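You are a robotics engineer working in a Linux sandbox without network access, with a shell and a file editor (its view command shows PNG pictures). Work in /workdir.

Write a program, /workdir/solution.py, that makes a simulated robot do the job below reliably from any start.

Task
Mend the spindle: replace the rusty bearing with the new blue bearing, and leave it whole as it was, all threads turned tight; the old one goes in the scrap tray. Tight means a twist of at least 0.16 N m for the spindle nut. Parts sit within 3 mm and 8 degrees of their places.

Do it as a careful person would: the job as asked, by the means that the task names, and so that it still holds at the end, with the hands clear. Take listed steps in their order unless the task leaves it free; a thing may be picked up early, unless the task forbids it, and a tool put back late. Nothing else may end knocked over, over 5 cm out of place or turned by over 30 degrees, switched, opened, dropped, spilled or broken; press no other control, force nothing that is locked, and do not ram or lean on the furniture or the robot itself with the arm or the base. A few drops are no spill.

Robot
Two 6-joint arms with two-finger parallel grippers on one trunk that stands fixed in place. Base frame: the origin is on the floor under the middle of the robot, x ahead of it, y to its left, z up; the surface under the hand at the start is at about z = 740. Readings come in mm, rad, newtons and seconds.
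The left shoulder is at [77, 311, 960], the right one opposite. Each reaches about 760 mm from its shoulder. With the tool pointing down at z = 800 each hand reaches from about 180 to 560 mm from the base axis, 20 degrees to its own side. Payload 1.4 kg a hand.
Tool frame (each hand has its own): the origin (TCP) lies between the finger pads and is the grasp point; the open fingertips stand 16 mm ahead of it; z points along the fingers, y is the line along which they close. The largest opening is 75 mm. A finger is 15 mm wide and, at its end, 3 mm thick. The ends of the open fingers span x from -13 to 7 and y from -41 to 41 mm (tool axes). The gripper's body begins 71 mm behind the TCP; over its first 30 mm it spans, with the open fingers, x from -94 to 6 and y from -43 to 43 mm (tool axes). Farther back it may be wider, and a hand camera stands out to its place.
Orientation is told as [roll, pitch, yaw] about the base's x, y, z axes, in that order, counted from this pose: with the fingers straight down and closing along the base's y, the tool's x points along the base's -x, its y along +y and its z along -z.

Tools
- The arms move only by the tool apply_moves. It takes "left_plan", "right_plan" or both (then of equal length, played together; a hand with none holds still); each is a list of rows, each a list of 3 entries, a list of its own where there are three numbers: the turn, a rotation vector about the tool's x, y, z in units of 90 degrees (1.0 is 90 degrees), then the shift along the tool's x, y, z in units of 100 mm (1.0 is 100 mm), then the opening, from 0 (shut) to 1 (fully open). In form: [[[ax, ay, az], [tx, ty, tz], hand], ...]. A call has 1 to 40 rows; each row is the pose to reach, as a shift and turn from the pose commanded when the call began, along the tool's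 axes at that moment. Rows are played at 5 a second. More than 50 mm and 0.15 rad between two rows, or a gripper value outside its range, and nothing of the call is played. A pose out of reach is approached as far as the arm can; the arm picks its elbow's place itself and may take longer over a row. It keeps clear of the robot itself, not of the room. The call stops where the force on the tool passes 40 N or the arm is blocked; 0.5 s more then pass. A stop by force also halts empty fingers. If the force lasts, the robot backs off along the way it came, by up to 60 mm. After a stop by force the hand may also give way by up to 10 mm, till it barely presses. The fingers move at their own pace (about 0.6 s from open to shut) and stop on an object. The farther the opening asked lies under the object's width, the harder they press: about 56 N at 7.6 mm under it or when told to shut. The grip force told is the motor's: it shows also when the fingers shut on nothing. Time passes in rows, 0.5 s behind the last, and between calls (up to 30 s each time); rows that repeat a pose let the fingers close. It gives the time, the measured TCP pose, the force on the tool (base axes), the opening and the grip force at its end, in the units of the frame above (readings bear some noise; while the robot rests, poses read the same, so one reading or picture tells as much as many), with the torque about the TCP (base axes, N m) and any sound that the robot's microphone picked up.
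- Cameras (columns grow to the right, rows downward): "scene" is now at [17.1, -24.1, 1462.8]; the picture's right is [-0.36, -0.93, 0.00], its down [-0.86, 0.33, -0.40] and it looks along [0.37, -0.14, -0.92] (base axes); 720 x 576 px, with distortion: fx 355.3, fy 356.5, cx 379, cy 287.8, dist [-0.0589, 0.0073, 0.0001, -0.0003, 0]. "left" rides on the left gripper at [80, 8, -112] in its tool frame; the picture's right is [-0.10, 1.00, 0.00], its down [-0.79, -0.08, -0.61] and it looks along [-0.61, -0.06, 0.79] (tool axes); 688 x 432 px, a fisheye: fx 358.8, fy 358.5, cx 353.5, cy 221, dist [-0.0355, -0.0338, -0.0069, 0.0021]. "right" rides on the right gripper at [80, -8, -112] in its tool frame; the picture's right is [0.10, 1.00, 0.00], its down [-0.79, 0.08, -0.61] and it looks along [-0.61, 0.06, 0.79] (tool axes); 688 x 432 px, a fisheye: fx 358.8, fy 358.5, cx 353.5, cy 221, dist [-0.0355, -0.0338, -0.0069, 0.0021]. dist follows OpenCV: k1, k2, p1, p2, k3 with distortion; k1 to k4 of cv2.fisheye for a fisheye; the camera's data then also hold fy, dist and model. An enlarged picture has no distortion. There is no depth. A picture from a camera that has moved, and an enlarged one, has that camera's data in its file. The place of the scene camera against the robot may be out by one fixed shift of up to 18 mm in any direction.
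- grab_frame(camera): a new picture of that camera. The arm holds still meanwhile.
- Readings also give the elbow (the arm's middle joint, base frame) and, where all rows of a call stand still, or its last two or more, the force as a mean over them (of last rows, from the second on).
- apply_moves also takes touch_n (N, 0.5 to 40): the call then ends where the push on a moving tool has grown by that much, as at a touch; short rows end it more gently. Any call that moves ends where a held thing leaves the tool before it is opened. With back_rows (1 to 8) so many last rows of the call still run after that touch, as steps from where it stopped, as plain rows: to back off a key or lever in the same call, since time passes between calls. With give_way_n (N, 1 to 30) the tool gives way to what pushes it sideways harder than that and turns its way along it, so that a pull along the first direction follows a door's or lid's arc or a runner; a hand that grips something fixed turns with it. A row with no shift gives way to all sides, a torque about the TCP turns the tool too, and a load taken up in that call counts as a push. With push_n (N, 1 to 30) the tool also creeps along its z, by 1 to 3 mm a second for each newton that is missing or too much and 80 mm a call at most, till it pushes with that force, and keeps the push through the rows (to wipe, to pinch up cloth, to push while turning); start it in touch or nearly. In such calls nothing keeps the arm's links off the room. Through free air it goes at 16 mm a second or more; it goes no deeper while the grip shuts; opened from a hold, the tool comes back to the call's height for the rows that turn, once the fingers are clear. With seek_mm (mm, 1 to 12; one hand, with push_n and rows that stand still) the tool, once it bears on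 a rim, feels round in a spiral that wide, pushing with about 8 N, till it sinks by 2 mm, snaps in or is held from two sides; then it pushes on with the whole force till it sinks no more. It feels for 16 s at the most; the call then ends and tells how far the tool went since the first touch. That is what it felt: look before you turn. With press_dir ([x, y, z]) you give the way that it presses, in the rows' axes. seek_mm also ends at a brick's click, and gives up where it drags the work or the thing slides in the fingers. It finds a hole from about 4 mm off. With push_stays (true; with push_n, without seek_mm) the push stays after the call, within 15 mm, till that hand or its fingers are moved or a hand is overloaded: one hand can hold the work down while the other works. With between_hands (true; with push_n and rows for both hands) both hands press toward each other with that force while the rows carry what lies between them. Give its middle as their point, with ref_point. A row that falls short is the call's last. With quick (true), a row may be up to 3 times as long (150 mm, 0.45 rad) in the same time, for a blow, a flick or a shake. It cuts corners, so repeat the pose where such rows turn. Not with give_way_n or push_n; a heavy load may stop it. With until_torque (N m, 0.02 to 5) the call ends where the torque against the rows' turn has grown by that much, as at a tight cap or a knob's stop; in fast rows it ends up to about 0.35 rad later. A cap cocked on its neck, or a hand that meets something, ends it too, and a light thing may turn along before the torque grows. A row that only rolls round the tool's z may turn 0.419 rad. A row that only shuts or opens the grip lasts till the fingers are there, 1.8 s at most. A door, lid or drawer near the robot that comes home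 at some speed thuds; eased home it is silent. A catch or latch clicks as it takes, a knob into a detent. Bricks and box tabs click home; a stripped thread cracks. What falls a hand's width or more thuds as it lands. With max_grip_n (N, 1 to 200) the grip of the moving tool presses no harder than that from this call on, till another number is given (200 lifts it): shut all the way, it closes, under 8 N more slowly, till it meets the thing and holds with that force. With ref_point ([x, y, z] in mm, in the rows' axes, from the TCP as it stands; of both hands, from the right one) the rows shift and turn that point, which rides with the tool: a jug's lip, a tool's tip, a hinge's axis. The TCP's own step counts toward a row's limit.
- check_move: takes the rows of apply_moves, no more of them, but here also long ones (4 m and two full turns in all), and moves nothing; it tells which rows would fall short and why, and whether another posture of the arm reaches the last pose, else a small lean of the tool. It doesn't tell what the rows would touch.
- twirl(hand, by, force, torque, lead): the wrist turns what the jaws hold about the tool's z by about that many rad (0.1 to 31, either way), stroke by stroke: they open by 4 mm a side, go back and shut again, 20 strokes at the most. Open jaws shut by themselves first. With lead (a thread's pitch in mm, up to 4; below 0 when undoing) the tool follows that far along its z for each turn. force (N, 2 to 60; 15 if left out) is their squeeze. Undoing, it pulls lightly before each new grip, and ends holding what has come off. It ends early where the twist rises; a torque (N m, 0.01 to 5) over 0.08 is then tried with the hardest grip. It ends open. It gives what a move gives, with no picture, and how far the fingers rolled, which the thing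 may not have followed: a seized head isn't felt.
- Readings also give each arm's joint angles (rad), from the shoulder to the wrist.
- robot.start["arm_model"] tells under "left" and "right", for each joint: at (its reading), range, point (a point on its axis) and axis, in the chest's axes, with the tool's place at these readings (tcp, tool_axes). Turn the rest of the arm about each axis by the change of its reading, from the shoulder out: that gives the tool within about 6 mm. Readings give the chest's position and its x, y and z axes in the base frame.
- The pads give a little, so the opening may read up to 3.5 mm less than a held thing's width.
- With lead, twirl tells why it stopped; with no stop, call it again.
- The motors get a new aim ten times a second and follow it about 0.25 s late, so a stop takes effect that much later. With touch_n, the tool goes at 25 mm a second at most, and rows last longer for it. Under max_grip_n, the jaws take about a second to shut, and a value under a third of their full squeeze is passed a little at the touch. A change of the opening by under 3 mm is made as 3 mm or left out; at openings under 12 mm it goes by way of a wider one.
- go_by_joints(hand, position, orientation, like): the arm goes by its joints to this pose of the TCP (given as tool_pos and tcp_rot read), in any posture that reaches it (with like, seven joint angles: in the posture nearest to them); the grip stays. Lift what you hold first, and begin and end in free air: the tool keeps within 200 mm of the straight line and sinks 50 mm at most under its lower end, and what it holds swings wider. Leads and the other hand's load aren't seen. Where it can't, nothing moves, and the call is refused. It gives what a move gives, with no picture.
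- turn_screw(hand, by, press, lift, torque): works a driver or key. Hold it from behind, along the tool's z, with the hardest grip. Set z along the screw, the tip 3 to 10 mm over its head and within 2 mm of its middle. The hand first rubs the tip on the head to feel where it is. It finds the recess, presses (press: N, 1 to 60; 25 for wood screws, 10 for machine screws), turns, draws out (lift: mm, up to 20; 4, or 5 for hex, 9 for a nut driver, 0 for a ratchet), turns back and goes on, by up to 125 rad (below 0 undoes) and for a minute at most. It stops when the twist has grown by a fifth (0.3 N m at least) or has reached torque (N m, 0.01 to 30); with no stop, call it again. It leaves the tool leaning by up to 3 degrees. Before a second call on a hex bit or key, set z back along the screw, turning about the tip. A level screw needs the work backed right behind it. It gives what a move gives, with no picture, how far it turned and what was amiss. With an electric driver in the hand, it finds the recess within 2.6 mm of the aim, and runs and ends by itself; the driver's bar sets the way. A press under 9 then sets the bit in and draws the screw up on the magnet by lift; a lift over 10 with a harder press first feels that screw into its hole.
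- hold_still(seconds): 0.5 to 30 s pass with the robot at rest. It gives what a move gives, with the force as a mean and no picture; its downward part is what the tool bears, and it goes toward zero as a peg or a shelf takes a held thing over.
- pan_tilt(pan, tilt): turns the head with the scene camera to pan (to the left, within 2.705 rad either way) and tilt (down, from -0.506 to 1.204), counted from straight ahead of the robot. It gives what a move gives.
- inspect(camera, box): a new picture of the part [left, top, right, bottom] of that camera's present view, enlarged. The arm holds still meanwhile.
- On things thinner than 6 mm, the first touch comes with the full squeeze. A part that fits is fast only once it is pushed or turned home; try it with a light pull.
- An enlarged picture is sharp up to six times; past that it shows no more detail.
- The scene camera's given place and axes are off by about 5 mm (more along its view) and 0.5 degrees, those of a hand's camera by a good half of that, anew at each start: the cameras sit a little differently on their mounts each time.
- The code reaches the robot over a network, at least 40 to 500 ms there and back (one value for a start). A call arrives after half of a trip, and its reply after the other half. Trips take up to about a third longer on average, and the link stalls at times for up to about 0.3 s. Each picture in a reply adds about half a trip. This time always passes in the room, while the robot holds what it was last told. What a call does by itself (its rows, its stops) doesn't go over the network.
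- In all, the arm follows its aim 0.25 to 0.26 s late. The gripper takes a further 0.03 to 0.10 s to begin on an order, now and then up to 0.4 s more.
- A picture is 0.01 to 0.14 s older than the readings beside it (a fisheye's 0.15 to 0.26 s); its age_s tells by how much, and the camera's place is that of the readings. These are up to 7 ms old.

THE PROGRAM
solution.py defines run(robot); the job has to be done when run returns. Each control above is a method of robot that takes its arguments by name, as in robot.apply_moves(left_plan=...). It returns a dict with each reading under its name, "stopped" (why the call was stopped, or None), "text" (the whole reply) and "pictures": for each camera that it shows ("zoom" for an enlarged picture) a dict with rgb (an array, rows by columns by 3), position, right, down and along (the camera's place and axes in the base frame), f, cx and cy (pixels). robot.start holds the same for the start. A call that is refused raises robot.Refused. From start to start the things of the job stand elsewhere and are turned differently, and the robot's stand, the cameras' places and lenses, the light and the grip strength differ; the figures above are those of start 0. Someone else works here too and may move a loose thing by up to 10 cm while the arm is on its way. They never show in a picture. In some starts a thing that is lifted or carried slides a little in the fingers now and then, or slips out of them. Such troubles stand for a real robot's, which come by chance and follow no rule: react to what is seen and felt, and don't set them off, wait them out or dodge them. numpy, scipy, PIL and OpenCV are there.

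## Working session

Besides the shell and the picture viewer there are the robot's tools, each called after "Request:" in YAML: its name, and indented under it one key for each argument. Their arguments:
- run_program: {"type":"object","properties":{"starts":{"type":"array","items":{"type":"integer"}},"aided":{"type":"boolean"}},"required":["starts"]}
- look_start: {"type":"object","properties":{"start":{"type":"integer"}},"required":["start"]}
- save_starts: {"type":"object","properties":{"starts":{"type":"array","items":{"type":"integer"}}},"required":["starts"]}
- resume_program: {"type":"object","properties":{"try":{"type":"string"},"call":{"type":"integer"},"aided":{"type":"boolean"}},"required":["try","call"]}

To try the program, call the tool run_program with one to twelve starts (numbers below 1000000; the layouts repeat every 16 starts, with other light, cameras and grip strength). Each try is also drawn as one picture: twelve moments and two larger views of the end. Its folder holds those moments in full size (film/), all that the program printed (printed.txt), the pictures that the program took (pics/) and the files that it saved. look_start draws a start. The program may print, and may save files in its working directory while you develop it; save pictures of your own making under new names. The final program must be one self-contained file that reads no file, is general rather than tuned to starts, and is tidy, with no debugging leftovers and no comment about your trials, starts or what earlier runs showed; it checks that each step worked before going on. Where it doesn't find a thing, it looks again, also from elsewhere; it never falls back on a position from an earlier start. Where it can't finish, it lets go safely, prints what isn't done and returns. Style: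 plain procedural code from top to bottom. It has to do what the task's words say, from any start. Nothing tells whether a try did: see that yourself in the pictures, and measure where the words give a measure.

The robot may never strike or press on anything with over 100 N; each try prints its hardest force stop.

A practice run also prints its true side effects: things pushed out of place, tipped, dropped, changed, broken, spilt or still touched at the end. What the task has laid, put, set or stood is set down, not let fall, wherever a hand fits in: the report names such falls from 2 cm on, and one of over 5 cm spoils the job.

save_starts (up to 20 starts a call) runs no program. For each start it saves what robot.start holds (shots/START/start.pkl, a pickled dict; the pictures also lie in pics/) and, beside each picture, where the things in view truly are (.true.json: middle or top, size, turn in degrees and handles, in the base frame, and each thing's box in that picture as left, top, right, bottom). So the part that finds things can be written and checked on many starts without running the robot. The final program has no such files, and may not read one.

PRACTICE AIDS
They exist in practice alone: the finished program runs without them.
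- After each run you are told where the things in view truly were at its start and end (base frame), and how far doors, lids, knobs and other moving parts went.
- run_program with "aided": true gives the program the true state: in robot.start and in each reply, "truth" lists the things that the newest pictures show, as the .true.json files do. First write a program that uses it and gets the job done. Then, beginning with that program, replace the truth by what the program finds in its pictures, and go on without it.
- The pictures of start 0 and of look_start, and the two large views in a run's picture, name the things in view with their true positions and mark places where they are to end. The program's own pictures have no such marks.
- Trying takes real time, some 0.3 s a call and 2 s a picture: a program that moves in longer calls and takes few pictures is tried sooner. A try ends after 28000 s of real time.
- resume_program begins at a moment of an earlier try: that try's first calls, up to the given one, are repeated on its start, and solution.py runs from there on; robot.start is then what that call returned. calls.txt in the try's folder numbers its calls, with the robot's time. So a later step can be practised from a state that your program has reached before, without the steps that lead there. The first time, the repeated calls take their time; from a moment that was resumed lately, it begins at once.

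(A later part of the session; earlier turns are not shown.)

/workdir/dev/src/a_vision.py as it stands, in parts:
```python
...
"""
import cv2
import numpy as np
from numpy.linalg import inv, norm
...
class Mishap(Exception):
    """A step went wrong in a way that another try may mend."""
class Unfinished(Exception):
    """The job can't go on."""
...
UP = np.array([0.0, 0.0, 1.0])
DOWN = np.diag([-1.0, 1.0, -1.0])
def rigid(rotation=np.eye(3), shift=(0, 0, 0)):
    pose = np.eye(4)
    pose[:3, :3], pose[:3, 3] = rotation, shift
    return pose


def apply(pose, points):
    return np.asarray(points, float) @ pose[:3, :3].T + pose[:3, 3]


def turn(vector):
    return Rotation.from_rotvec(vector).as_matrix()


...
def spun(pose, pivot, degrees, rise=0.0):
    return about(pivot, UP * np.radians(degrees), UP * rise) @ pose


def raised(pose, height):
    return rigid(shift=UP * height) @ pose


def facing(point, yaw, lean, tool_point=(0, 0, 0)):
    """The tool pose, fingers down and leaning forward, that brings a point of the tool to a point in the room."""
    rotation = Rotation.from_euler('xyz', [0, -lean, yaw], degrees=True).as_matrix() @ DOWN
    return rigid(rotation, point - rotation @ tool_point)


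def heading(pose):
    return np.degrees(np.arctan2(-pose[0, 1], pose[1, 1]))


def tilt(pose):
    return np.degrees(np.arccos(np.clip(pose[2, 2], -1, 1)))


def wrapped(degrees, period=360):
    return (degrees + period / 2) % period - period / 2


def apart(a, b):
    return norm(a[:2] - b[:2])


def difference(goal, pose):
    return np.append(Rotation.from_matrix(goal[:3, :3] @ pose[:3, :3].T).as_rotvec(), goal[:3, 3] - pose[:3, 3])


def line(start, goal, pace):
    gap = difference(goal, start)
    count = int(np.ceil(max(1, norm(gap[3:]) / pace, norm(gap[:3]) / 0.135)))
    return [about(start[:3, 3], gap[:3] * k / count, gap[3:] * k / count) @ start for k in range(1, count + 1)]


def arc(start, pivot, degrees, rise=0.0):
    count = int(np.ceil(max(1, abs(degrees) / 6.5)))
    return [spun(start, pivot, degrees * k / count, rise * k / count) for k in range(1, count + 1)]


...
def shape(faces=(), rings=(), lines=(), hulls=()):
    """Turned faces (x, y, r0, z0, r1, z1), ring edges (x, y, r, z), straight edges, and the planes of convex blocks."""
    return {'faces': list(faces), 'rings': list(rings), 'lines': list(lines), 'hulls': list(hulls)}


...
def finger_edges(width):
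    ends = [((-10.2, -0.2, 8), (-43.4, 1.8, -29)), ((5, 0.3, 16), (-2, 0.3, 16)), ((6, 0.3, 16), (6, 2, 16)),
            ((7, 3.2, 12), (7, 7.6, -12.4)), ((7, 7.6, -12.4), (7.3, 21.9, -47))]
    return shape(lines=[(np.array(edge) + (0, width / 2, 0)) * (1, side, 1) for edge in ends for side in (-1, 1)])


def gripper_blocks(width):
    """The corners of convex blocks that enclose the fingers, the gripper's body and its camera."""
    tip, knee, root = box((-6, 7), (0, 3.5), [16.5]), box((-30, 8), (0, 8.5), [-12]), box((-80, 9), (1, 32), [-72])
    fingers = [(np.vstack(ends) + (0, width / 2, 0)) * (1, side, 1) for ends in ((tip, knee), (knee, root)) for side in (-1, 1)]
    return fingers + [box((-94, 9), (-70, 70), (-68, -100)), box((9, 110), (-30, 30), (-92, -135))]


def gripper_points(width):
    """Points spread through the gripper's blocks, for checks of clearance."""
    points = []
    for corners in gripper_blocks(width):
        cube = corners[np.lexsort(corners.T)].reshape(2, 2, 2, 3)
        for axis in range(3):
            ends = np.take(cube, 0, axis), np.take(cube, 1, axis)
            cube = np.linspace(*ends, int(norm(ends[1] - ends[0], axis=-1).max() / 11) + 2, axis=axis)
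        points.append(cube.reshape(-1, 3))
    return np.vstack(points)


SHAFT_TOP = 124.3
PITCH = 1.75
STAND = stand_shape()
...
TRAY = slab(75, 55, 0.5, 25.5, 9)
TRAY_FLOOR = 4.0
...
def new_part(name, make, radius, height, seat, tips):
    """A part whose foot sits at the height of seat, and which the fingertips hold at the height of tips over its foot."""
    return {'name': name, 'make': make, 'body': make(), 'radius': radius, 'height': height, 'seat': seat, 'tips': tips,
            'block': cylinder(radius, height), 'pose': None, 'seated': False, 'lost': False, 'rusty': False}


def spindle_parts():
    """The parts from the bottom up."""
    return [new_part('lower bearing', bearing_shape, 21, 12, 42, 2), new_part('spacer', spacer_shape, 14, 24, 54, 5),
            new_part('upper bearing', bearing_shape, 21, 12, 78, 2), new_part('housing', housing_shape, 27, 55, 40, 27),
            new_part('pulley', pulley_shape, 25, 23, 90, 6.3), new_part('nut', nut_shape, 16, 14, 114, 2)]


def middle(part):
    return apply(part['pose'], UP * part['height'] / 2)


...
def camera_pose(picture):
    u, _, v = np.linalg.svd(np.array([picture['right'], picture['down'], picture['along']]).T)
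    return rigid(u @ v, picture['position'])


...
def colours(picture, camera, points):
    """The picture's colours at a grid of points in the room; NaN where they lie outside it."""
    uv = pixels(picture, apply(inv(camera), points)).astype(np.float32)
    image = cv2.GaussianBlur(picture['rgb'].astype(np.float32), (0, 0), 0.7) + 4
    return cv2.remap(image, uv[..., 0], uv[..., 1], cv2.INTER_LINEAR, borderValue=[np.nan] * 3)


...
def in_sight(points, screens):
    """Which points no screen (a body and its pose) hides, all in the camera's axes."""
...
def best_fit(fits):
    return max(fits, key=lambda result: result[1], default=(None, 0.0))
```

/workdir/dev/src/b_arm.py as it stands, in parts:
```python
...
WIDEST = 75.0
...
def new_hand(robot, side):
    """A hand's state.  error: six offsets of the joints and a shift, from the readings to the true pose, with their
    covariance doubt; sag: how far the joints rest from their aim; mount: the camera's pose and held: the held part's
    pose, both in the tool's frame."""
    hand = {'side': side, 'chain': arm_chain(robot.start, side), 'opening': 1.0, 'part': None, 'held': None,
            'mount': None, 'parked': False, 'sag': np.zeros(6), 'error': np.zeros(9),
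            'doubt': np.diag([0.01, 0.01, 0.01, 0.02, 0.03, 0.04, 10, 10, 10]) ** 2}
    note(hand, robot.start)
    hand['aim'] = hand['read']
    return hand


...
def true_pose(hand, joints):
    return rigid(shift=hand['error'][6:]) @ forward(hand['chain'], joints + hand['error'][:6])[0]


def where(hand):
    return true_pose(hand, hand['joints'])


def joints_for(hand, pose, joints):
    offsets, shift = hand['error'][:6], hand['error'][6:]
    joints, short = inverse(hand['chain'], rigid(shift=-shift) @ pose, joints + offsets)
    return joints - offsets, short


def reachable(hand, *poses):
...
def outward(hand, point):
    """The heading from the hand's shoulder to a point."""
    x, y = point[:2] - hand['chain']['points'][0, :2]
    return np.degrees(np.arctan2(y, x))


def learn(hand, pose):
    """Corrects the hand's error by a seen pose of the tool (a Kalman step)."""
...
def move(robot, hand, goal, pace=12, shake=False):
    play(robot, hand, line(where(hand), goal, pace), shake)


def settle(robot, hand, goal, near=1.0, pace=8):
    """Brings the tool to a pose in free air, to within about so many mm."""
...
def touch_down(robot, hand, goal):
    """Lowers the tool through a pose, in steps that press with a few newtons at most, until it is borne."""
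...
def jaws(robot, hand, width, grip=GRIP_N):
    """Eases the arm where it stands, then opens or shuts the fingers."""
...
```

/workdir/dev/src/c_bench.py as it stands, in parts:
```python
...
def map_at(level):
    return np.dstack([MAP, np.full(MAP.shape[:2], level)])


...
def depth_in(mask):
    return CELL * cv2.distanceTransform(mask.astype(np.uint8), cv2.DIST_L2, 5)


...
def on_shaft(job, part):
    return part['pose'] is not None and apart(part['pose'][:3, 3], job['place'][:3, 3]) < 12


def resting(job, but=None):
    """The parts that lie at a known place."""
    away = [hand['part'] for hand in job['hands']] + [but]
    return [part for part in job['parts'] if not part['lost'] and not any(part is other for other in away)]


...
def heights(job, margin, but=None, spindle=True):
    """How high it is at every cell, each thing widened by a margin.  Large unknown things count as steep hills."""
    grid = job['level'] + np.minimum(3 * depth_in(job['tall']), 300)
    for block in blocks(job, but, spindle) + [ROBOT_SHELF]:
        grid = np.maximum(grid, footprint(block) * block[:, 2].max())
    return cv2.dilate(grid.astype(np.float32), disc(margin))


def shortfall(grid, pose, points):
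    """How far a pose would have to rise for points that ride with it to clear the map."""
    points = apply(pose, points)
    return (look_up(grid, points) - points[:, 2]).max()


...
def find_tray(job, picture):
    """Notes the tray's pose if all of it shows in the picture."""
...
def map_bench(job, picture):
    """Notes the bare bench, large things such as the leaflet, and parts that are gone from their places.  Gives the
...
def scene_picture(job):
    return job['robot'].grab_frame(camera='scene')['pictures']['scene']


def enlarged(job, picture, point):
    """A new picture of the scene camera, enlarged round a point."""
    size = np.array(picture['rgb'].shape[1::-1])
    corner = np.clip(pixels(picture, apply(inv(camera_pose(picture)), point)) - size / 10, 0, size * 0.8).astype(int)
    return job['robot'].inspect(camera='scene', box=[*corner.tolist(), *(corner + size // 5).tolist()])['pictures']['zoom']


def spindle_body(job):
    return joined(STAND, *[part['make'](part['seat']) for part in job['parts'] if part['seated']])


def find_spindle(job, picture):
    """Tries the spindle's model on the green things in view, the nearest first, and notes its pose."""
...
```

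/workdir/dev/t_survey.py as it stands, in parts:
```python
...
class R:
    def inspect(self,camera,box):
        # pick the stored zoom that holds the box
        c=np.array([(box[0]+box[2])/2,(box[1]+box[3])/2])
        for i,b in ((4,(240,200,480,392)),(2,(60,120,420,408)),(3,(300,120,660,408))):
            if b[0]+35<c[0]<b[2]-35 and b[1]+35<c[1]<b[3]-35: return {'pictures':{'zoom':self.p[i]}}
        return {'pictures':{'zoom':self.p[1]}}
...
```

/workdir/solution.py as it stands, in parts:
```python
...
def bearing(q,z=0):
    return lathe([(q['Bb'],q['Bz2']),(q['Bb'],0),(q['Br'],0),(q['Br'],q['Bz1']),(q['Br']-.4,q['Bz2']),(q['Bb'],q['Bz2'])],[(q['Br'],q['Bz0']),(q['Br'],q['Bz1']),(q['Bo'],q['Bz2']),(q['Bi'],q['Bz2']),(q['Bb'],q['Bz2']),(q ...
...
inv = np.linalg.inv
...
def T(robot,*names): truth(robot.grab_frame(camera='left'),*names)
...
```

View /tmp/a.png

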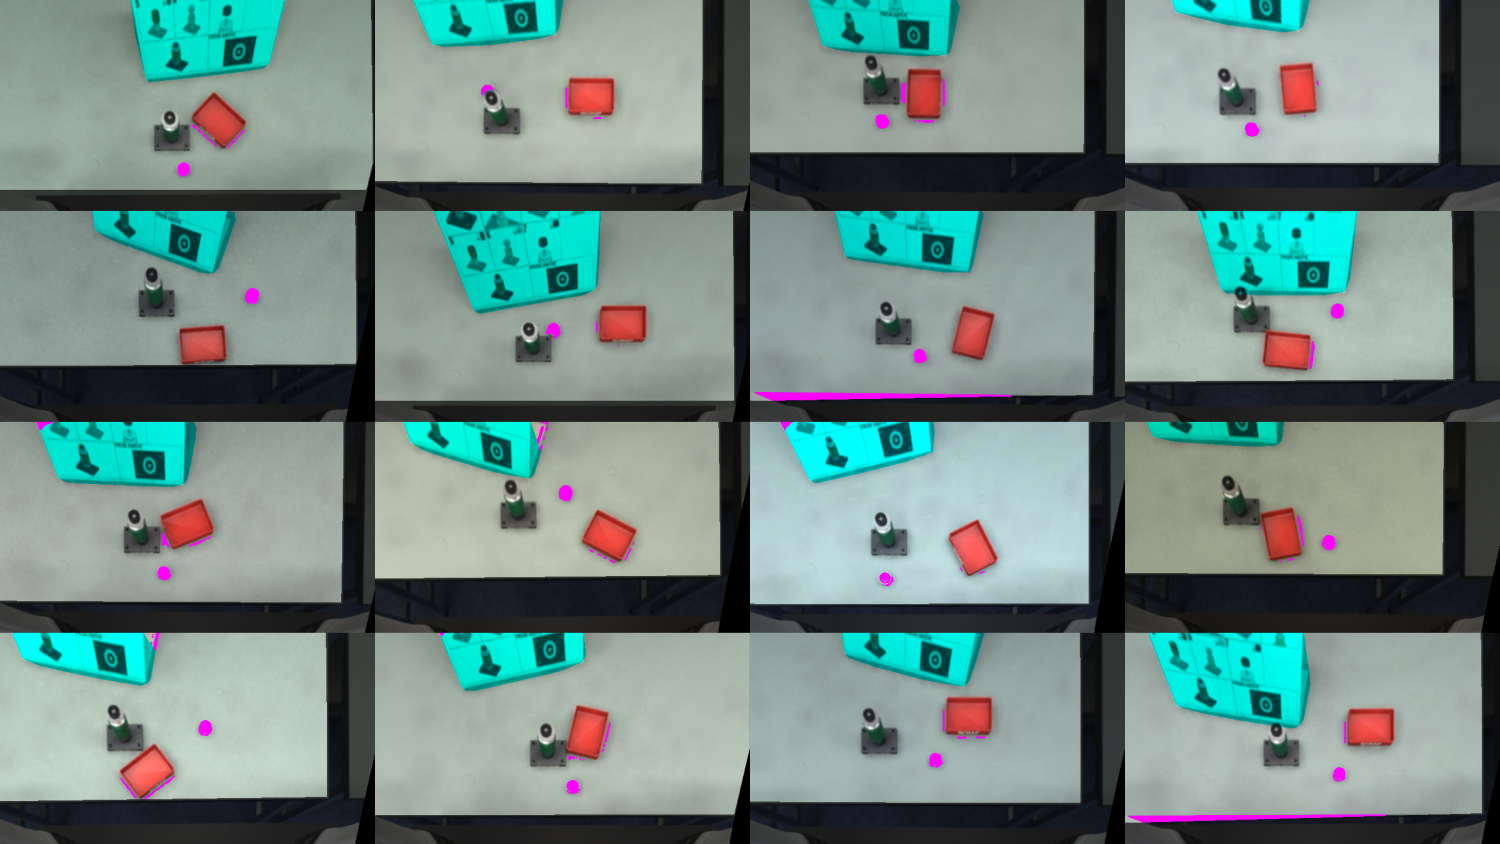

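```bash
cd /workdir/dev/src && cat > d_look.py <<'E'
# ---------------------------------------------------------------- ways through the air

SAFE_HEIGHT = 55
LEANS = (15, 20, 10, 25, 5, 30, 0, 35, -10, -20)
YAWS = (0, 20, -20, 40, -40, 60, -60, 80, -80)


def airspace(job):
    return np.maximum(heights(job, 14), job['level'] + SAFE_HEIGHT) + 9


def riders(width, part=None, held=None):
    """Points of the gripper and of the part in it."""
    return np.vstack([gripper_points(width)] + ([apply(held, part['block'])] if part else []))


def hovering(air, pose, points):
    return raised(pose, max(0, shortfall(air, pose, points)))


def travel(job, hand, goal):
    """Lifts the tool clear and brings it over everything to the goal, or as low over the goal as is clear."""
    air, points, start = airspace(job), riders(hand['width'], hand['part'], hand['held']), where(hand)
    pace = 14 if hand['part'] else 24
    last = joints_for(hand, goal, hand['chain']['at'])[0]
    steps = np.linspace(0, 1, len(line(start, goal, pace)) + 1)
    path = [rigid(true_pose(hand, hand['joints'] + s * (last - hand['joints']))[:3, :3],
                  start[:3, 3] + s * (goal - start)[:3, 3]) for s in steps[:-1]] + [goal]
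    needed = np.array([max(0, shortfall(air, pose, points)) for pose in path])
    lifts = (needed - pace * np.abs(np.subtract.outer(*[np.arange(len(path))] * 2))).max(1)
    path = [raised(pose, lift) for pose, lift in zip(path, lifts)]
    hand['parked'] = False
    play(job['robot'], hand, line(start, path[0], 10) + path[1:] + line(path[-1], raised(goal, needed[-1]), 12), shake=True)


def parking(hand):
    side = 1 if hand['side'] == 'left' else -1
    return facing(np.array([250, 470 * side, 1025]), 20 * side, 0)


def park(job, hand):
    if not hand['parked']:
        if job['bench'] is None:
            move(job['robot'], hand, parking(hand), 24)
        else:
            travel(job, hand, parking(hand))
        hand['parked'] = True


def make_room(job, hand):
    for other in job['hands']:
        if other is not hand:
            park(job, other)


def viewpoint(job, hand, point, yaws=YAWS):
    """A pose in free air from which the hand's camera sees a point before the fingers."""
    air, points = airspace(job), riders(WIDEST)
    for distance, lean, yaw in itertools.product((280, 340, 400, 460), (15, 25, 5, 35), yaws):
        pose = facing(point, outward(hand, point) + yaw, lean, (80 - 0.42 * distance, 0, 0.906 * distance - 112))
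        if shortfall(air, raised(pose, -20), points) <= 0 and reachable(hand, pose):
            return pose
    return None


# ---------------------------------------------------------------- looking with the hands

SHOWS = 0.4


def photo(job, hand, box=(210, 0, 490, 280)):
    return job['robot'].inspect(camera=hand['side'], box=list(box))['pictures']['zoom']


def eye(hand):
    return where(hand) @ hand['mount']


def screens(job, hand=None, but=None, spindle=True):
    """The known things, each with its pose, that may hide something from a camera."""
    found = [(part['body'], part['pose']) for part in resting(job, but) if spindle or not part['seated']]
    found += [(STAND, job['place'])] if spindle else []
    if hand:
        found.append((gripper_shape(hand['width']), where(hand)))
        found += [(hand['part']['body'], where(hand) @ hand['held'])] if hand['part'] else []
    return found


def sight(job, hand, picture, turns=0.02, shifts=3, reach=20):
    """Corrects the hand's pose by the spindle in its picture."""
    tool = where(hand)
    pose, share = fit(picture, eye(hand), spindle_body(job), job['place'], [turns] * 3 + [shifts] * 3,
                      screens(job, hand, spindle=False), reach, tool[:3, 3])
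    if share < SHOWS:
        raise Mishap(f"the {hand['side']} hand doesn't see the spindle")
    learn(hand, job['place'] @ inv(pose) @ tool)


def calibrate(job, hand):
    """Finds where the hand's camera sits from the fingers in its picture, and the arm's error from the spindle."""
    for count, yaws in enumerate((YAWS, (40, 20, 0), (-40, -20, 0))):
        pose = viewpoint(job, hand, job['place'][:3, 3] + 60 * UP, yaws)
        if pose is None:
            raise Unfinished(f"the {hand['side']} hand finds no view of the spindle")
        travel(job, hand, pose)
        if hand['mount'] is None:
            picture = photo(job, hand, (210, 100, 490, 380))
            given = inv(hand['read']) @ camera_pose(picture)
            fingers, share = fit(picture, given, finger_edges(hand['width']), np.eye(4), [0.004] * 3 + [3] * 3, reach=30)
            if share < SHOWS:
                continue
            hand['mount'] = inv(fingers) @ given
        sight(job, hand, photo(job, hand), 0.06, 10, 60 if hand['calibrated'] else 160)
        hand['calibrated'] = True
    if not hand['calibrated']:
        raise Mishap(f"the {hand['side']} camera doesn't see its fingers")


def note_pose(job, part, pose):
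    part.update(pose=pose, lost=False)
    seat = job['place'][2, 3] + part['seat']
    part['seated'] = on_shaft(job, part) and abs(pose[2, 3] - seat) < 2.5 and tilt(pose) < 6


def look_at(job, hand, part, slack):
    """Sees whether a part lies within some mm of its noted pose, notes it anew, and gives the picture."""
    picture = photo(job, hand)
    guesses, spread = [part['pose']], [0.03, 0.03, 0.1, slack, slack, min(slack, 5)]
    if on_shaft(job, part):
        part['seated'] = False
        sight(job, hand, picture)
        slack, spread = 2, [0.03, 0.03, 0.1, 1.5, 1.5, 2]
    elif part['name'] == 'pulley' and slack > 5:
        guesses = [spun(part['pose'], middle(part), degrees) for degrees in range(0, 180, 20)]
    pose, share = best_fit(fit(picture, eye(hand), part['body'], guess, spread, screens(job, hand, part), 7 * slack)
                           for guess in guesses)
    if share < SHOWS:
        part['lost'] = True
        raise Mishap(f"the {part['name']} isn't where it was")
    note_pose(job, part, pose)
    return picture


def check_hold(job, hand, picture):
    """Notes how the part sits in the fingers."""
    part, gripper = hand['part'], [(gripper_shape(hand['width']), np.eye(4))]
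    pose, share = fit(picture, hand['mount'], part['body'], hand['held'], [0.03, 0.15, 0.1, 3, 2, 3], gripper, 40, (0, 0, 10))
    if share < SHOWS:
        raise Mishap(f"the {part['name']} doesn't show in the fingers")
    hand['held'] = pose


def is_rusty(job, picture, camera, part, pose):
    """Whether a bearing's seal, on the side towards the camera, is brown rather than blue."""
    angle = np.linspace(0, 2 * np.pi, 60)
    top = part['height'] * (apply(inv(pose), camera[:3, 3])[2] > 0)
    ring = apply(pose, np.column_stack([15.3 * np.cos(angle), 15.3 * np.sin(angle), top + 0 * angle]))
    seen = in_sight(apply(inv(camera), ring), [(body, inv(camera) @ at) for body, at in screens(job, but=part)])
    red, _, blue = colours(picture, camera, ring[None])[0].T
    return np.nanmedian(((blue - red) / (blue + red))[seen if seen.any() else ~seen]) < 0.05


def looks_bare(job, hand, site):
    """Whether nothing lies on the bench round a site, as far as the hand's camera sees it."""
    points, camera = map_at(job['level'])[norm(MAP - site[:2], axis=2) < 50], eye(hand)
    seen = np.ones(len(points), bool)
    for shift in np.vstack([np.eye(3), -np.eye(3)]) * 5:
        seen &= in_sight(apply(inv(camera), points + shift), [(body, inv(camera) @ at) for body, at in screens(job, hand)])
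    colour = np.log(colours(photo(job, hand), camera, points[None])[0])
    colour = colour[seen & np.isfinite(colour[:, 0])]
    if len(colour) < 50:
        return True
    usual = np.median(colour, axis=0)
    return (np.abs(colour - usual).max(1) > 0.35).mean() < 0.02 and usual[0] < usual[1] + 0.3


# ---------------------------------------------------------------- looking for things

def lying_poses(job, part, spot):
    """The ways in which a part may lie with its middle over a spot: on its foot, on its head or on its side."""
    step = 30 if part['name'] == 'pulley' else 180
    ways = [(0, yaw, part['height'] / 2) for yaw in range(0, 180, step)]
    if part['name'] in ('pulley', 'housing'):
        ways += [(180, yaw, part['height'] / 2) for yaw in range(0, 180, step)]
    ways += [(90, yaw, part['radius']) for yaw in range(0, 360 if part['name'] in ('pulley', 'housing') else 180, 30)]
    return [rigid(Rotation.from_euler('xyz', [0, over, yaw], degrees=True).as_matrix(), (*spot[:2], job['level'] + height))
            @ rigid(shift=-UP * part['height'] / 2) for over, yaw, height in ways]


def recognise(job, part, picture, camera, guesses, slack, hand=None):
    """The best fit of a part that isn't another known part."""
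    hiding, others = screens(job, hand, part), [other for other in resting(job, part) if not on_shaft(job, other)]
    reach = slack * picture['f'] / norm(guesses[0][:3, 3] - camera[:3, 3])
    fits = [fit(picture, camera, part['body'], guess, [0.05, 0.05, 0.3, slack, slack, 3], hiding, reach,
                apply(guess, UP * part['height'] / 2)) for guess in guesses]
    pose, share = best_fit(one for one in fits if all(norm(one[0][:3, 3] - other['pose'][:3, 3]) > 15 for other in others))
    if share > SHOWS and 'bearing' in part['name'] and is_rusty(job, picture, camera, part, pose) != part['rusty']:
        return pose, 0.0
    return pose, share


def shaft_poses(job, part):
    """The poses in which a part may hang on the shaft."""
    lifts = [z for z in np.arange(part['seat'], SHAFT_TOP + 4, 4)]
    return [raised(job['place'], z) for z in lifts]


def survey(job):
    """Parks the hands, maps the bench from the head and looks for the lost parts."""
    for hand in job['hands']:
        park(job, hand)
    picture = scene_picture(job)
    find_tray(job, picture)
    spots = map_bench(job, picture)
    zooms = [enlarged(job, picture, spot) for spot in spots[:6]]
    for part in job['parts']:
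        if part['lost']:
            pose, share = best_fit(recognise(job, part, zoom, camera_pose(zoom), lying_poses(job, part, spot), 25)
                                   for spot, zoom in zip(spots, zooms))
            if share > SHOWS:
                note_pose(job, part, pose)


def seek(job, part):
    """Looks for a lost part from the head, then with a hand where the head can't see."""
    survey(job)
    if not part['lost']:
        return
    hand, centre = job['hands'][0], job['place'][:3, 3]
    places = [(centre + 80 * UP, shaft_poses(job, part), 2)]
    for angle in np.radians([0, 60, -60, 120, -120, 180]):
        spot = centre + 70 * np.array([np.cos(angle), np.sin(angle), 0])
        places.append((spot, lying_poses(job, part, spot), 45))
    if job['tray'] is not None:
        places += [(spot, lying_poses(job, part, spot), 45) for spot in apply(job['tray'], [(-30, 0, 0), (30, 0, 0)])]
    for spot, guesses, slack in places:
        pose = viewpoint(job, hand, spot)
        if pose is not None:
            travel(job, hand, pose)
            picture = photo(job, hand)
            if slack < 5:
                sight(job, hand, picture)
            pose, share = recognise(job, part, picture, eye(hand), guesses, slack, hand)
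            if share > SHOWS + 0.1:
                note_pose(job, part, pose)
                return
    raise Mishap(f"the {part['name']} is nowhere to be seen")


E
cat > e_task.py <<'E'
# ---------------------------------------------------------------- planning grips and places

def opening_for(part):
    return min(WIDEST, 2 * part['radius'] + 22)


def grasp(part, yaw, lean):
    """The tool pose that grips a standing part."""
    height = part['tips'] + 6 * np.cos(np.radians(lean)) + 7 * abs(np.sin(np.radians(lean)))
    return facing(middle(part) + UP * (height - part['height'] / 2), yaw, lean, (0, 0, 10))


def room_for(job, hand, part, spot):
    """What a hand has to clear when it takes or leaves a part at a spot."""
    at_shaft = apart(spot, job['place'][:3, 3]) < 12
    line_of_sight = np.linspace((80, 0, -112), (20, 0, -28), 10)
    return {'hand': hand, 'part': part, 'air': airspace(job), 'ground': heights(job, 6, part, not at_shaft),
            'gripper': np.vstack([gripper_points(opening_for(part)), line_of_sight])}


def has_room(room, pose, held):
    if shortfall(room['ground'], pose, room['gripper']) > 1:
        return False
    points = np.vstack([room['gripper'], apply(held, room['part']['block'])])
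    return reachable(room['hand'], pose, hovering(room['air'], pose, points))


def set_down_pose(room, held, goal, keyed=False):
    """A tool pose that stands the held part at the goal, turned at will or, if keyed, by half a turn at most."""
    pose = goal @ inv(held)
    away = wrapped(outward(room['hand'], goal[:3, 3]) - heading(pose))
    turns = [a for a in (0, 180) if abs(wrapped(away - a)) < 50] if keyed else [away + yaw for yaw in YAWS]
    return next((one for one in (spun(pose, goal[:3, 3], a) for a in turns) if has_room(room, one, held)), None)


def goal_for(job, part, target):
    return raised(job['tray'], TRAY_FLOOR) if target == 'tray' else raised(job['place'], part['seat'])


def plan_grip(job, hand, part, target):
    """A grip on a part that also serves to bring it to the target; None if the hand has none."""
    spot, goal = middle(part), goal_for(job, part, target)
    here, there = room_for(job, hand, part, spot), room_for(job, hand, part, goal[:3, 3])
    if target == 'spindle' and hand is not job['hands'][0]:
        return None
    for yaw, lean in sorted(itertools.product(YAWS, LEANS), key=lambda way: abs(way[0]) / 4 + abs(way[1] - 16)):
        grip = grasp(part, outward(hand, spot) + yaw, lean)
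        held = inv(grip) @ part['pose']
        if has_room(here, grip, held):
            keyed = target == 'spindle' and part['name'] == 'pulley'
            if target == 'aside' or set_down_pose(there, held, goal, keyed) is not None:
                return grip
    return None


def plan(job, part, target):
    """The hand and the grip for a part, and whether they get it to the target or only to another place on the bench."""
    hands = job['hands'][:1] if on_shaft(job, part) else job['hands']
    for aim in dict.fromkeys((target, 'aside')):
        for hand in hands:
            grip = plan_grip(job, hand, part, aim)
            if grip is not None:
                return hand, grip, aim
    raise Unfinished(f"no hand gets at the {part['name']}")


def plan_site(job, hand, shared):
    """The tool pose that stands the held part on a bare site near the spindle, if shared within both hands' reach."""
    part, centre = hand['part'], job['place'][:3, 3]
    room = room_for(job, hand, part, np.zeros(3))
    free = depth_in(job['bare'] & (heights(job, 0) < job['level'] + 1))
    cost = norm(MAP - centre[:2], axis=2) + 1.5 * np.maximum(0, 110 - depth_in(job['bench']))
    cost += 0.4 * norm(MAP - ((300, 0) if shared else (350, 1.2 * hand['chain']['points'][0, 1])), axis=2)
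    cost[(free < 58) | (norm(MAP - centre[:2], axis=2) < 120)] = np.inf
    for _ in range(60):
        if not np.isfinite(cost.min()):
            break
        site = np.append(MAP[np.unravel_index(cost.argmin(), cost.shape)], job['level'])
        cost[norm(MAP - site[:2], axis=2) < 25] = np.inf
        takers = job['hands'] if shared else []
        if all(reachable(one, *[facing(site + z * UP, outward(one, site), 20) for z in (15, 90)]) for one in takers):
            pose = set_down_pose(room, hand['held'], rigid(shift=site))
            if pose is not None:
                return pose
    raise Unfinished(f"there's no room to lay the {part['name']} down")


# ---------------------------------------------------------------- taking and leaving parts

def close_on(job, hand, part):
    held = inv(where(hand)) @ part['pose']
    jaws(job['robot'], hand, 0)
    if abs(hand['width'] - (2 * part['radius'] - 1.2)) > 2.6:
        jaws(job['robot'], hand, opening_for(part))
        raise Mishap(f"the fingers missed the {part['name']}")
    held[1, 3] -= apply(held, UP * part['height'] / 2)[1]
    hand.update(part=part, held=held)
    part['seated'] = False


def let_go(job, hand):
    part, hand['part'] = hand['part'], None
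    part['pose'] = where(hand) @ hand['held']
    jaws(job['robot'], hand, opening_for(part))
    return part


def take(job, hand, part, grip):
    """Goes down on a part, looks once more and grips it."""
    travel(job, hand, grip)
    before = middle(part)
    settle(job['robot'], hand, raised(grip, 8), 2)
    look_at(job, hand, part, 3)
    settle(job['robot'], hand, rigid(shift=middle(part) - before) @ grip, 1.2)
    close_on(job, hand, part)


def leave(job, hand):
    """Lets go of the part, draws the fingers back and sees where it stands."""
    part = let_go(job, hand)
    hand['sag'] = np.zeros(6)
    move(job['robot'], hand, raised(where(hand), 20), 8, shake=True)
    look_at(job, hand, part, 3)


def set_down(job, hand, pose):
    settle(job['robot'], hand, raised(pose, 12), 2.5)
    touch_down(job['robot'], hand, pose)
    if where(hand)[2, 3] > pose[2, 3] + 8:
        raise Mishap(f"something is in the way of the {hand['part']['name']}")
    leave(job, hand)


def lay_aside(job, hand, shared=False):
    travel(job, hand, where(hand))
    check_hold(job, hand, photo(job, hand))
    for _ in range(5):
        pose = plan_site(job, hand, shared)
        site = (pose @ hand['held'])[:3, 3]
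        travel(job, hand, pose)
        if looks_bare(job, hand, site):
            return set_down(job, hand, pose)
        job['bare'] &= norm(MAP - site[:2], axis=2) > 40
    raise Mishap('every site is taken')


def tray_pose(job, hand):
    goal = goal_for(job, hand['part'], 'tray')
    pose = set_down_pose(room_for(job, hand, hand['part'], goal[:3, 3]), hand['held'], goal)
    if pose is None:
        raise Mishap("the hand doesn't get into the tray")
    return pose


def lay_in_tray(job, hand):
    travel(job, hand, raised(tray_pose(job, hand), 100))
    check_hold(job, hand, photo(job, hand))
    picture = job['robot'].grab_frame(camera=hand['side'])['pictures'][hand['side']]
    pose, share = fit(picture, eye(hand), TRAY, job['tray'], [0.02, 0.02, 0.15, 20, 20, 4], screens(job, hand), 50)
    if share < SHOWS:
        job['tray'] = None
        raise Mishap("the tray isn't where it was")
    job['tray'] = rigid(turn(UP * np.radians(heading(pose))), pose[:3, 3])
    pose = tray_pose(job, hand)
    travel(job, hand, pose)
    set_down(job, hand, pose)


# ---------------------------------------------------------------- work at the spindle

def foot_height(job, hand):
    return (where(hand) @ hand['held'])[2, 3] - job['level']


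def on_axis(job, hand, height, yaw):
    """The tool pose that holds the part upright on the shaft's axis, with its foot at a height and the tool at a yaw."""
    pose = raised(job['place'], height) @ inv(hand['held'])
    return spun(pose, job['place'][:3, 3], wrapped(yaw - heading(pose)))


def keyed_yaw(job, hand):
    """The tool's yaw at which the held part goes on; for the pulley, that at which its flats match the shaft's."""
    yaw = outward(hand, job['place'][:3, 3])
    if hand['part']['name'] == 'pulley':
        yaw += wrapped(heading(job['place'] @ inv(hand['held'])) - yaw, 180)
    return yaw


def line_up(job, hand, height, swing=0.0):
    """Brings the held part onto the shaft's axis, by the part and the spindle in one picture."""
    settle(job['robot'], hand, on_axis(job, hand, height, keyed_yaw(job, hand) + swing), 2)
    picture = photo(job, hand)
    check_hold(job, hand, picture)
    sight(job, hand, picture)
    settle(job['robot'], hand, on_axis(job, hand, height, keyed_yaw(job, hand) + swing))


def come_over(job, hand, swing=0.0):
    travel(job, hand, where(hand))
    check_hold(job, hand, photo(job, hand))
    travel(job, hand, on_axis(job, hand, SHAFT_TOP + 10, keyed_yaw(job, hand) + swing))
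    line_up(job, hand, SHAFT_TOP + 7, swing)


def slide_on(job, hand):
    """Lowers the held part down the shaft in shaken steps, and lines it up anew wherever it catches."""
    seat = hand['part']['seat']
    come_over(job, hand)
    for swing in (0, 0, 2.5, -2.5, 5, -5, 8, -8):
        yaw, before = keyed_yaw(job, hand) + swing, np.inf
        while foot_height(job, hand) < before - 2:
            before = foot_height(job, hand)
            move(job['robot'], hand, on_axis(job, hand, max(before - 13, seat - 7), yaw), 4, shake=True)
        if foot_height(job, hand) < seat + 2:
            return leave(job, hand)
        line_up(job, hand, foot_height(job, hand) + 8)
    raise Mishap(f"the {hand['part']['name']} doesn't slide home")


def swing_for(job, hand, pose):
    """How far the tool, leaning as in a pose, can swing round the shaft either way from outward."""
    centre = job['place'][:3, 3]
    ground, points = heights(job, 8, spindle=False), gripper_points(56)
    pose = spun(pose, centre, outward(hand, centre) - heading(pose))
    for swing in (90, 75, 60, 45, 30, 15):
        poses = [spun(pose, centre, degrees, rise) for degrees in np.linspace(-swing, swing, 7) for rise in (-6, 12)]
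        if all(shortfall(ground, one, points) < 0 for one in poses) and reachable(hand, *poses):
            return swing
    return 0


def plan_strokes(job, hand, nut):
    """The lean at which the hand swings farthest round the nut, and that swing."""
    swing, lean = max(((swing_for(job, hand, grasp(nut, 0, lean)), lean) for lean in (11, 14, 8, 17, 20, 25)),
                      key=lambda way: way[0])
    if not swing:
        raise Unfinished("the hand can't turn the nut")
    return swing, lean


def grip_nut(job, hand, nut, yaw, lean, look):
    """Swings the open fingers round the nut to a yaw and grips it there."""
    centre = job['place'][:3, 3]
    start = raised(grasp(nut, heading(where(hand)), lean), 3)
    ahead = outward(hand, centre)
    play(job['robot'], hand, line(where(hand), start, 8) + arc(start, centre, yaw - ahead - wrapped(heading(start) - ahead)))
    if look:
        settle(job['robot'], hand, raised(grasp(nut, yaw, lean), 4), 2)
        look_at(job, hand, nut, 2)
        nut['pose'] = raised(job['place'], nut['pose'][2, 3] - job['level'])
    settle(job['robot'], hand, grasp(nut, yaw, lean), 1.2)
    close_on(job, hand, nut)


def comes_off(job, hand):
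    """Pulls lightly at the held nut, and tells whether it follows."""
    before = where(hand)
    move(job['robot'], hand, raised(before, 9), 4, shake=True)
    return where(hand)[2, 3] > before[2, 3] + 5.5


def release_nut(job, hand, height):
    nut = let_go(job, hand)
    nut['pose'] = raised(job['place'], np.clip(height, nut['seat'], SHAFT_TOP))


def unscrew(job, hand, nut):
    """Turns the nut, stroke by stroke, until it comes away in the fingers."""
    centre = job['place'][:3, 3]
    swing, lean = plan_strokes(job, hand, nut)
    first, rise = outward(hand, centre) - swing, PITCH * swing / 180
    travel(job, hand, grasp(nut, first, lean))
    for stroke in range(2000 // swing):
        grip_nut(job, hand, nut, first, lean, stroke % 4 == 0)
        height = nut['pose'][2, 3] - job['level'] + rise
        play(job['robot'], hand, arc(grasp(nut, first, lean), centre, 2 * swing, rise))
        if height > nut['seat'] + 6 and comes_off(job, hand):
            return
        release_nut(job, hand, height)
    raise Mishap("the nut doesn't come off")


def start_thread(job, hand):
    """Presses the held nut on the end of the shaft and turns it until the thread holds it."""
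    centre, swing = job['place'][:3, 3], swing_for(job, hand, on_axis(job, hand, SHAFT_TOP, 0))
    come_over(job, hand, swing)
    for _ in range(4):
        pose = on_axis(job, hand, SHAFT_TOP - 7, outward(hand, centre) + swing)
        move(job['robot'], hand, pose, 3, shake=True)
        play(job['robot'], hand, arc(pose, centre, -2 * swing), until_torque=0.25)
        if not comes_off(job, hand):
            return release_nut(job, hand, SHAFT_TOP - 1)
        line_up(job, hand, SHAFT_TOP + 7, swing)
    raise Mishap("the nut doesn't catch the thread")


def screw_down(job, hand, nut):
    """Runs the nut down and turns it on in small steps until the twist, less the wrist's own friction, is firm."""
    centre = job['place'][:3, 3]
    swing, lean = plan_strokes(job, hand, nut)
    first, drop, friction = outward(hand, centre) + swing, PITCH * swing / 180, [0.1]
    travel(job, hand, grasp(nut, first, lean))
    for stroke in range(2000 // swing):
        grip_nut(job, hand, nut, first, lean, stroke % 4 == 0)
        height, pose = nut['pose'][2, 3] - job['level'] - drop, raised(grasp(nut, first, lean), -2)
        if play(job['robot'], hand, arc(pose, centre, -2 * swing, -drop), until_torque=0.15):
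            done = (first - heading(where(hand)) + 20) % 360 - 20
            for degrees in np.arange(done + 2, min(done + 60, 2 * swing), 2):
                play(job['robot'], hand, [spun(pose, centre, -degrees, -drop)])
                if hand['twist'] > np.median(friction) + FIRM_TWIST:
                    return leave(job, hand)
        else:
            friction.append(hand['twist'])
        release_nut(job, hand, height)
    raise Mishap("the nut doesn't get tight")


# ---------------------------------------------------------------- the job

FIRM_TWIST = 0.3


def has_arrived(job, part, target):
    if target == 'spindle':
        return part['seated'] or part['name'] == 'nut' and on_shaft(job, part)
    if target == 'tray':
        return (np.abs(apply(inv(job['tray']), middle(part))) < (60, 40, 30)).all()
    return apart(middle(part), job['place'][:3, 3]) > 100


def ready(job, hand, part):
    """Makes room for a hand, brings it over a part with open fingers and looks at the part."""
    make_room(job, hand)
    if not hand['calibrated']:
        calibrate(job, hand)
    jaws(job['robot'], hand, opening_for(part))


def carry(job, part, target):
    """Takes a part to the target, or to a site from which it can be taken there."""
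    hand, grip, aim = plan(job, part, target)
    ready(job, hand, part)
    travel(job, hand, grip)
    look_at(job, hand, part, 15)
    if part['name'] == 'nut' and on_shaft(job, part):
        unscrew(job, hand, part)
    else:
        chosen, grip, aim = plan(job, part, target)
        if chosen is not hand:
            return
        take(job, hand, part, grip)
    if aim == 'aside':
        lay_aside(job, hand, shared=target != 'aside')
    elif aim == 'tray':
        lay_in_tray(job, hand)
    elif part['name'] == 'nut':
        start_thread(job, hand)
    else:
        slide_on(job, hand)


def persist(job, part, step, *arguments):
    """Repeats a step with a part until it says that it is done, and puts things in order after each mishap."""
    for _ in range(9):
        try:
            for hand in job['hands']:
                if hand['part']:
                    lay_aside(job, hand)
            if part['lost']:
                seek(job, part)
            if step(job, part, *arguments):
                return
        except Mishap as mishap:
            print('Trying again:', mishap)
            for hand in job['hands']:
                if not hand['part'] and hand['opening'] == 0:
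                    jaws(job['robot'], hand, opening_for(part))
    raise Unfinished(f"the {part['name']} gave trouble again and again")


def bring(job, part, target):
    if target == 'tray' and job['tray'] is None:
        survey(job)
        if job['tray'] is None:
            raise Mishap('the tray is nowhere to be seen')
    if not has_arrived(job, part, target):
        carry(job, part, target)
    return has_arrived(job, part, target)


def examine(job, bearing):
    hand = job['hands'][0]
    travel(job, hand, plan(job, bearing, 'aside')[1])
    picture = look_at(job, hand, bearing, 2)
    bearing['rusty'] = is_rusty(job, picture, eye(hand), bearing, bearing['pose'])
    return True


def fasten(job, nut):
    if not bring(job, nut, 'spindle'):
        return False
    ready(job, job['hands'][0], nut)
    screw_down(job, job['hands'][0], nut)
    if not nut['seated']:
        print('The nut jammed above its seat.')
        persist(job, nut, bring, 'aside')
    return nut['seated']


def take_stock(job):
    """Finds the spindle, the tray and the new bearing, turning the head where it has to."""
    new = new_part('new bearing', bearing_shape, 21, 12, 0, 2)
    new['lost'] = True
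    for hand in job['hands']:
        park(job, hand)
    for pan, nod in ((0.2, 1.05), (-0.3, 1.0), (0.6, 1.0), (0.0, 0.8)):
        job['robot'].pan_tilt(pan=pan, tilt=nod)
        if find_spindle(job, scene_picture(job)):
            job['parts'] = job['parts'][:6] + [new]
            for part in job['parts'][:6]:
                part['pose'] = raised(job['place'], part['seat'])
            survey(job)
            if job['tray'] is not None and job['bench'] is not None:
                job['hands'].sort(key=lambda hand: apart(hand['chain']['points'][0], job['place'][:3, 3]))
                return new
    raise Unfinished("the spindle and the scrap tray aren't both to be seen")


def mend(job):
    new = take_stock(job)
    persist(job, new, lambda job, part: True)
    removed = []
    for part in reversed(job['parts'][:6]):
        if 'bearing' in part['name']:
            persist(job, part, examine)
        if part['rusty']:
            persist(job, part, bring, 'tray')
            job['to do'].pop(0)
            new['seat'] = part['seat']
            break
        if part['name'] == 'lower bearing':
            print('Neither bearing looks rusty.')
            new = None
            break
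        persist(job, part, bring, 'aside')
        removed.append(part)
    for part in ([new] if new else []) + removed[:0:-1]:
        persist(job, part, bring, 'spindle')
    job['to do'].remove('the spindle is not built up')
    persist(job, removed[0], fasten)
    job['to do'].remove('the nut is not tight')


def withdraw(job):
    """Sets down whatever is still held and takes the hands clear."""
    for hand in job['hands']:
        try:
            if hand['part']:
                try:
                    lay_aside(job, hand)
                except Unfinished:
                    touch_down(job['robot'], hand, where(hand))
                    let_go(job, hand)
            park(job, hand)
        except (Mishap, job['robot'].Refused) as trouble:
            print(f"The {hand['side']} hand stays where it is:", trouble)


def run(robot):
    parts = spindle_parts()
    for part in parts:
        part['seated'] = True
    job = {'robot': robot, 'hands': [new_hand(robot, side) for side in ('left', 'right')], 'parts': parts, 'place': None,
           'tray': None, 'bench': None,
           'to do': ['the rusty bearing is not in the tray', 'the spindle is not built up', 'the nut is not tight']}
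    try:
        mend(job)
    except (Mishap, Unfinished, robot.Refused) as trouble:
        print('Giving up:', trouble)
    withdraw(job)
    print('Not done: ' + '; '.join(job['to do']) if job['to do'] else 'The spindle is mended.')
E
python3 - <<'E'
a=open('/workdir/dev/src/a_vision.py').read()
a=a.replace("import cv2\n","import itertools\n\nimport cv2\n",1)
a=a.replace('''def gripper_points(width):''','''def gripper_shape(width):
    return shape(hulls=[ConvexHull(corners).equations for corners in gripper_blocks(width)[:-1]])


def gripper_points(width):''')
open('/workdir/dev/src/a_vision.py','w').write(a)
b=open('/workdir/dev/src/b_arm.py').read()
b=b.replace("'mount': None, 'parked': False,","'mount': None, 'calibrated': False, 'parked': False,")
open('/workdir/dev/src/b_arm.py','w').write(b)
E
cat > /workdir/dev/hooks.py <<'E'


# ======== development hooks
import pickle as _pk, functools as _ft, time as _tm, sys as _sys, traceback as _tb, builtins as _bi
np.set_printoptions(precision=1, suppress=True, linewidth=200)
_LOG = open('log.txt', 'w'); _S = dict(depth=0, n=0, clock=0, job=None, truth={}, rec=[])
def _log(*a):
    _bi.print(f"{_S['n']:4d} {_S['clock']:6.1f}", ' ' * _S['depth'], *a, file=_LOG); _LOG.flush()
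def print(*a):
    _log('PRINT', *a); _bi.print(_S['n'], *a)
def _rv(T): return np.degrees(Rotation.from_matrix(T[:3, :3]).as_rotvec())
def _rel(T):
    j = _S['job']; return T[:3, 3] - j['place'][:3, 3] if j and j['place'] is not None else T[:3, 3]
def _hs(h):
    w = where(h); e = Rotation.from_matrix(w[:3, :3] @ DOWN).as_euler('xyz', degrees=True)
    s = f"{h['side'][0]} {_rel(w)} {e} w{h['width']} tw{h['twist']}"
    if h['part']:
        f = w @ h['held']; s += f" foot {_rel(f)} tilt {tilt(f):.1f} yaw {heading(f):.1f}"
    return s
class _Robot:
    def __init__(s, r): s.r = r; s.start = r.start; s.Refused = r.Refused
    def __getattr__(s, name):
        def call(**kw):
            reply = getattr(s.r, name)(**kw); _S['n'] += 1; _S['clock'] = reply.get('clock', _S['clock'])
            if reply.get('stopped'): _log('STOP', reply['stopped'][:110])
            for k in reply:
                if 'sound' in k or 'heard' in k: _log('SOUND', reply[k])
            for t in reply.get('truth', []):
                if 'centre' in t:
                    v = (tuple(t['centre']), t.get('yaw'), t.get('tilt'))
                    if _S['truth'].get(t['name']) != v: _log('      truth', t['name'], *v)
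                    _S['truth'][t['name']] = v
            keep = dict(reply); keep['pictures'] = {c: {**p, 'rgb': cv2.imencode('.png', p['rgb'])[1]} for c, p in reply.get('pictures', {}).items()}
            if not getattr(s.r, 'offline', False): _pk.dump((name, kw, keep), _S['file']); _S['file'].flush()
            return reply
        return call
def _wrap(name, after=None, enter=True):
    f = globals()[name]
    @_ft.wraps(f)
    def g(*a, **k):
        tag = ' '.join(x['name'] if isinstance(x, dict) and 'name' in x else x['side'] if isinstance(x, dict) and 'side' in x else x if isinstance(x, str) else '' for x in a).strip()
        if enter: _log(name, tag); _S['depth'] += 1
        n = _S['n']
        try: r = f(*a, **k)
        finally: _S['depth'] -= enter
        if after: _log(name, after(r, _S['n'] - n, *a, **k))
        return r
    globals()[name] = g
for _n in 'calibrate survey seek take leave set_down lay_aside lay_in_tray line_up slide_on unscrew start_thread screw_down carry examine fasten'.split(): _wrap(_n)
_wrap('travel', lambda r, n, job, h, goal: _hs(h), False)
_wrap('settle', lambda r, n, robot, h, goal, *a, **k: f"n{n} miss {difference(goal, where(h))[3:]} " + _hs(h), False)
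_wrap('touch_down', lambda r, n, robot, h, goal: f"n{n} " + _hs(h), False)
_wrap('jaws', lambda r, n, robot, h, *a, **k: _hs(h), False)
_wrap('comes_off', lambda r, n, job, h: f"{r} " + _hs(h), False)
_wrap('is_rusty', lambda r, n, *a: r, False)
_wrap('looks_bare', lambda r, n, *a: r, False)
_wrap('plan_strokes', lambda r, n, *a: r, False)
_wrap('plan', lambda r, n, *a: f"{r[0]['side']} {_rel(r[1])} {Rotation.from_matrix(r[1][:3, :3] @ DOWN).as_euler('xyz', degrees=True)} {r[2]}", False)
_wrap('note_pose', lambda r, n, job, p, pose: f"{p['name']} {_rel(pose)} tilt {tilt(pose):.1f} yaw {heading(pose):.1f} seated {p['seated']}", False)
_wrap('recognise', lambda r, n, job, p, *a: f"{p['name']} {r[1]:.2f} " + ('' if r[0] is None else f"{_rel(r[0])} tilt {tilt(r[0]):.0f}"), False)
_play0 = play
def play(robot, hand, poses, shake=False, **options):
    r = _play0(robot, hand, poses, shake, **options)
    who = [_sys._getframe(k).f_code.co_name for k in (1, 2)]
    if set(who) & {'slide_on', 'screw_down', 'start_thread', 'unscrew'} and 'grip_nut' not in who: _log('play', r, _hs(hand))
    return r
_fit0 = fit
def fit(picture, camera, body, guess, *a, **k):
    pose, share = _fit0(picture, camera, body, guess, *a, **k)
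    who = _sys._getframe(1).f_code.co_name
    if who == '<genexpr>': who = _sys._getframe(3).f_code.co_name
    if who not in ('<listcomp>', 'recognise', 'find_spindle'):
        _log('  fit', who, f"{share:.2f}", 'shift', pose[:3, 3] - guess[:3, 3], 'turn', _rv(pose @ inv(guess)))
    if 'on_fit' in _S: _S['on_fit'](who, picture, camera, body, pose, share, a)
    return pose, share
_mend0 = mend
def mend(job):
    _S['job'] = job
    return _mend0(job)
_run0 = run
def run(robot):
    if not getattr(robot, 'offline', False):
        _S['file'] = open('rec.pkl', 'wb'); _pk.dump(robot.start, _S['file'])
    t = _tm.time(); c = _tm.process_time()
    try: _run0(_Robot(robot))
    except Exception:
        _log(_tb.format_exc()); _bi.print('CRASH', _tb.format_exc()[-400:])
    _bi.print('calls', _S['n'], 'clock', _S['clock'], 'real', round(_tm.time() - t), 'cpu', round(_tm.process_time() - c))
E
cat > /workdir/dev/build.sh <<'E'
#!/bin/bash
# build.sh [final]
cd /workdir/dev
if [ "$1" = final ]; then cat src/[a-z]_*.py > ../solution.py; else cat src/[a-z]_*.py hooks.py > ../solution.py; fi
python3 -m pyflakes ../solution.py 2>/dev/null; python3 -m py_compile ../solution.py && wc -l ../solution.py
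E
chmod +x /workdir/dev/build.sh; /workdir/dev/build.sh
```

```text
1581 ../solution.py
```

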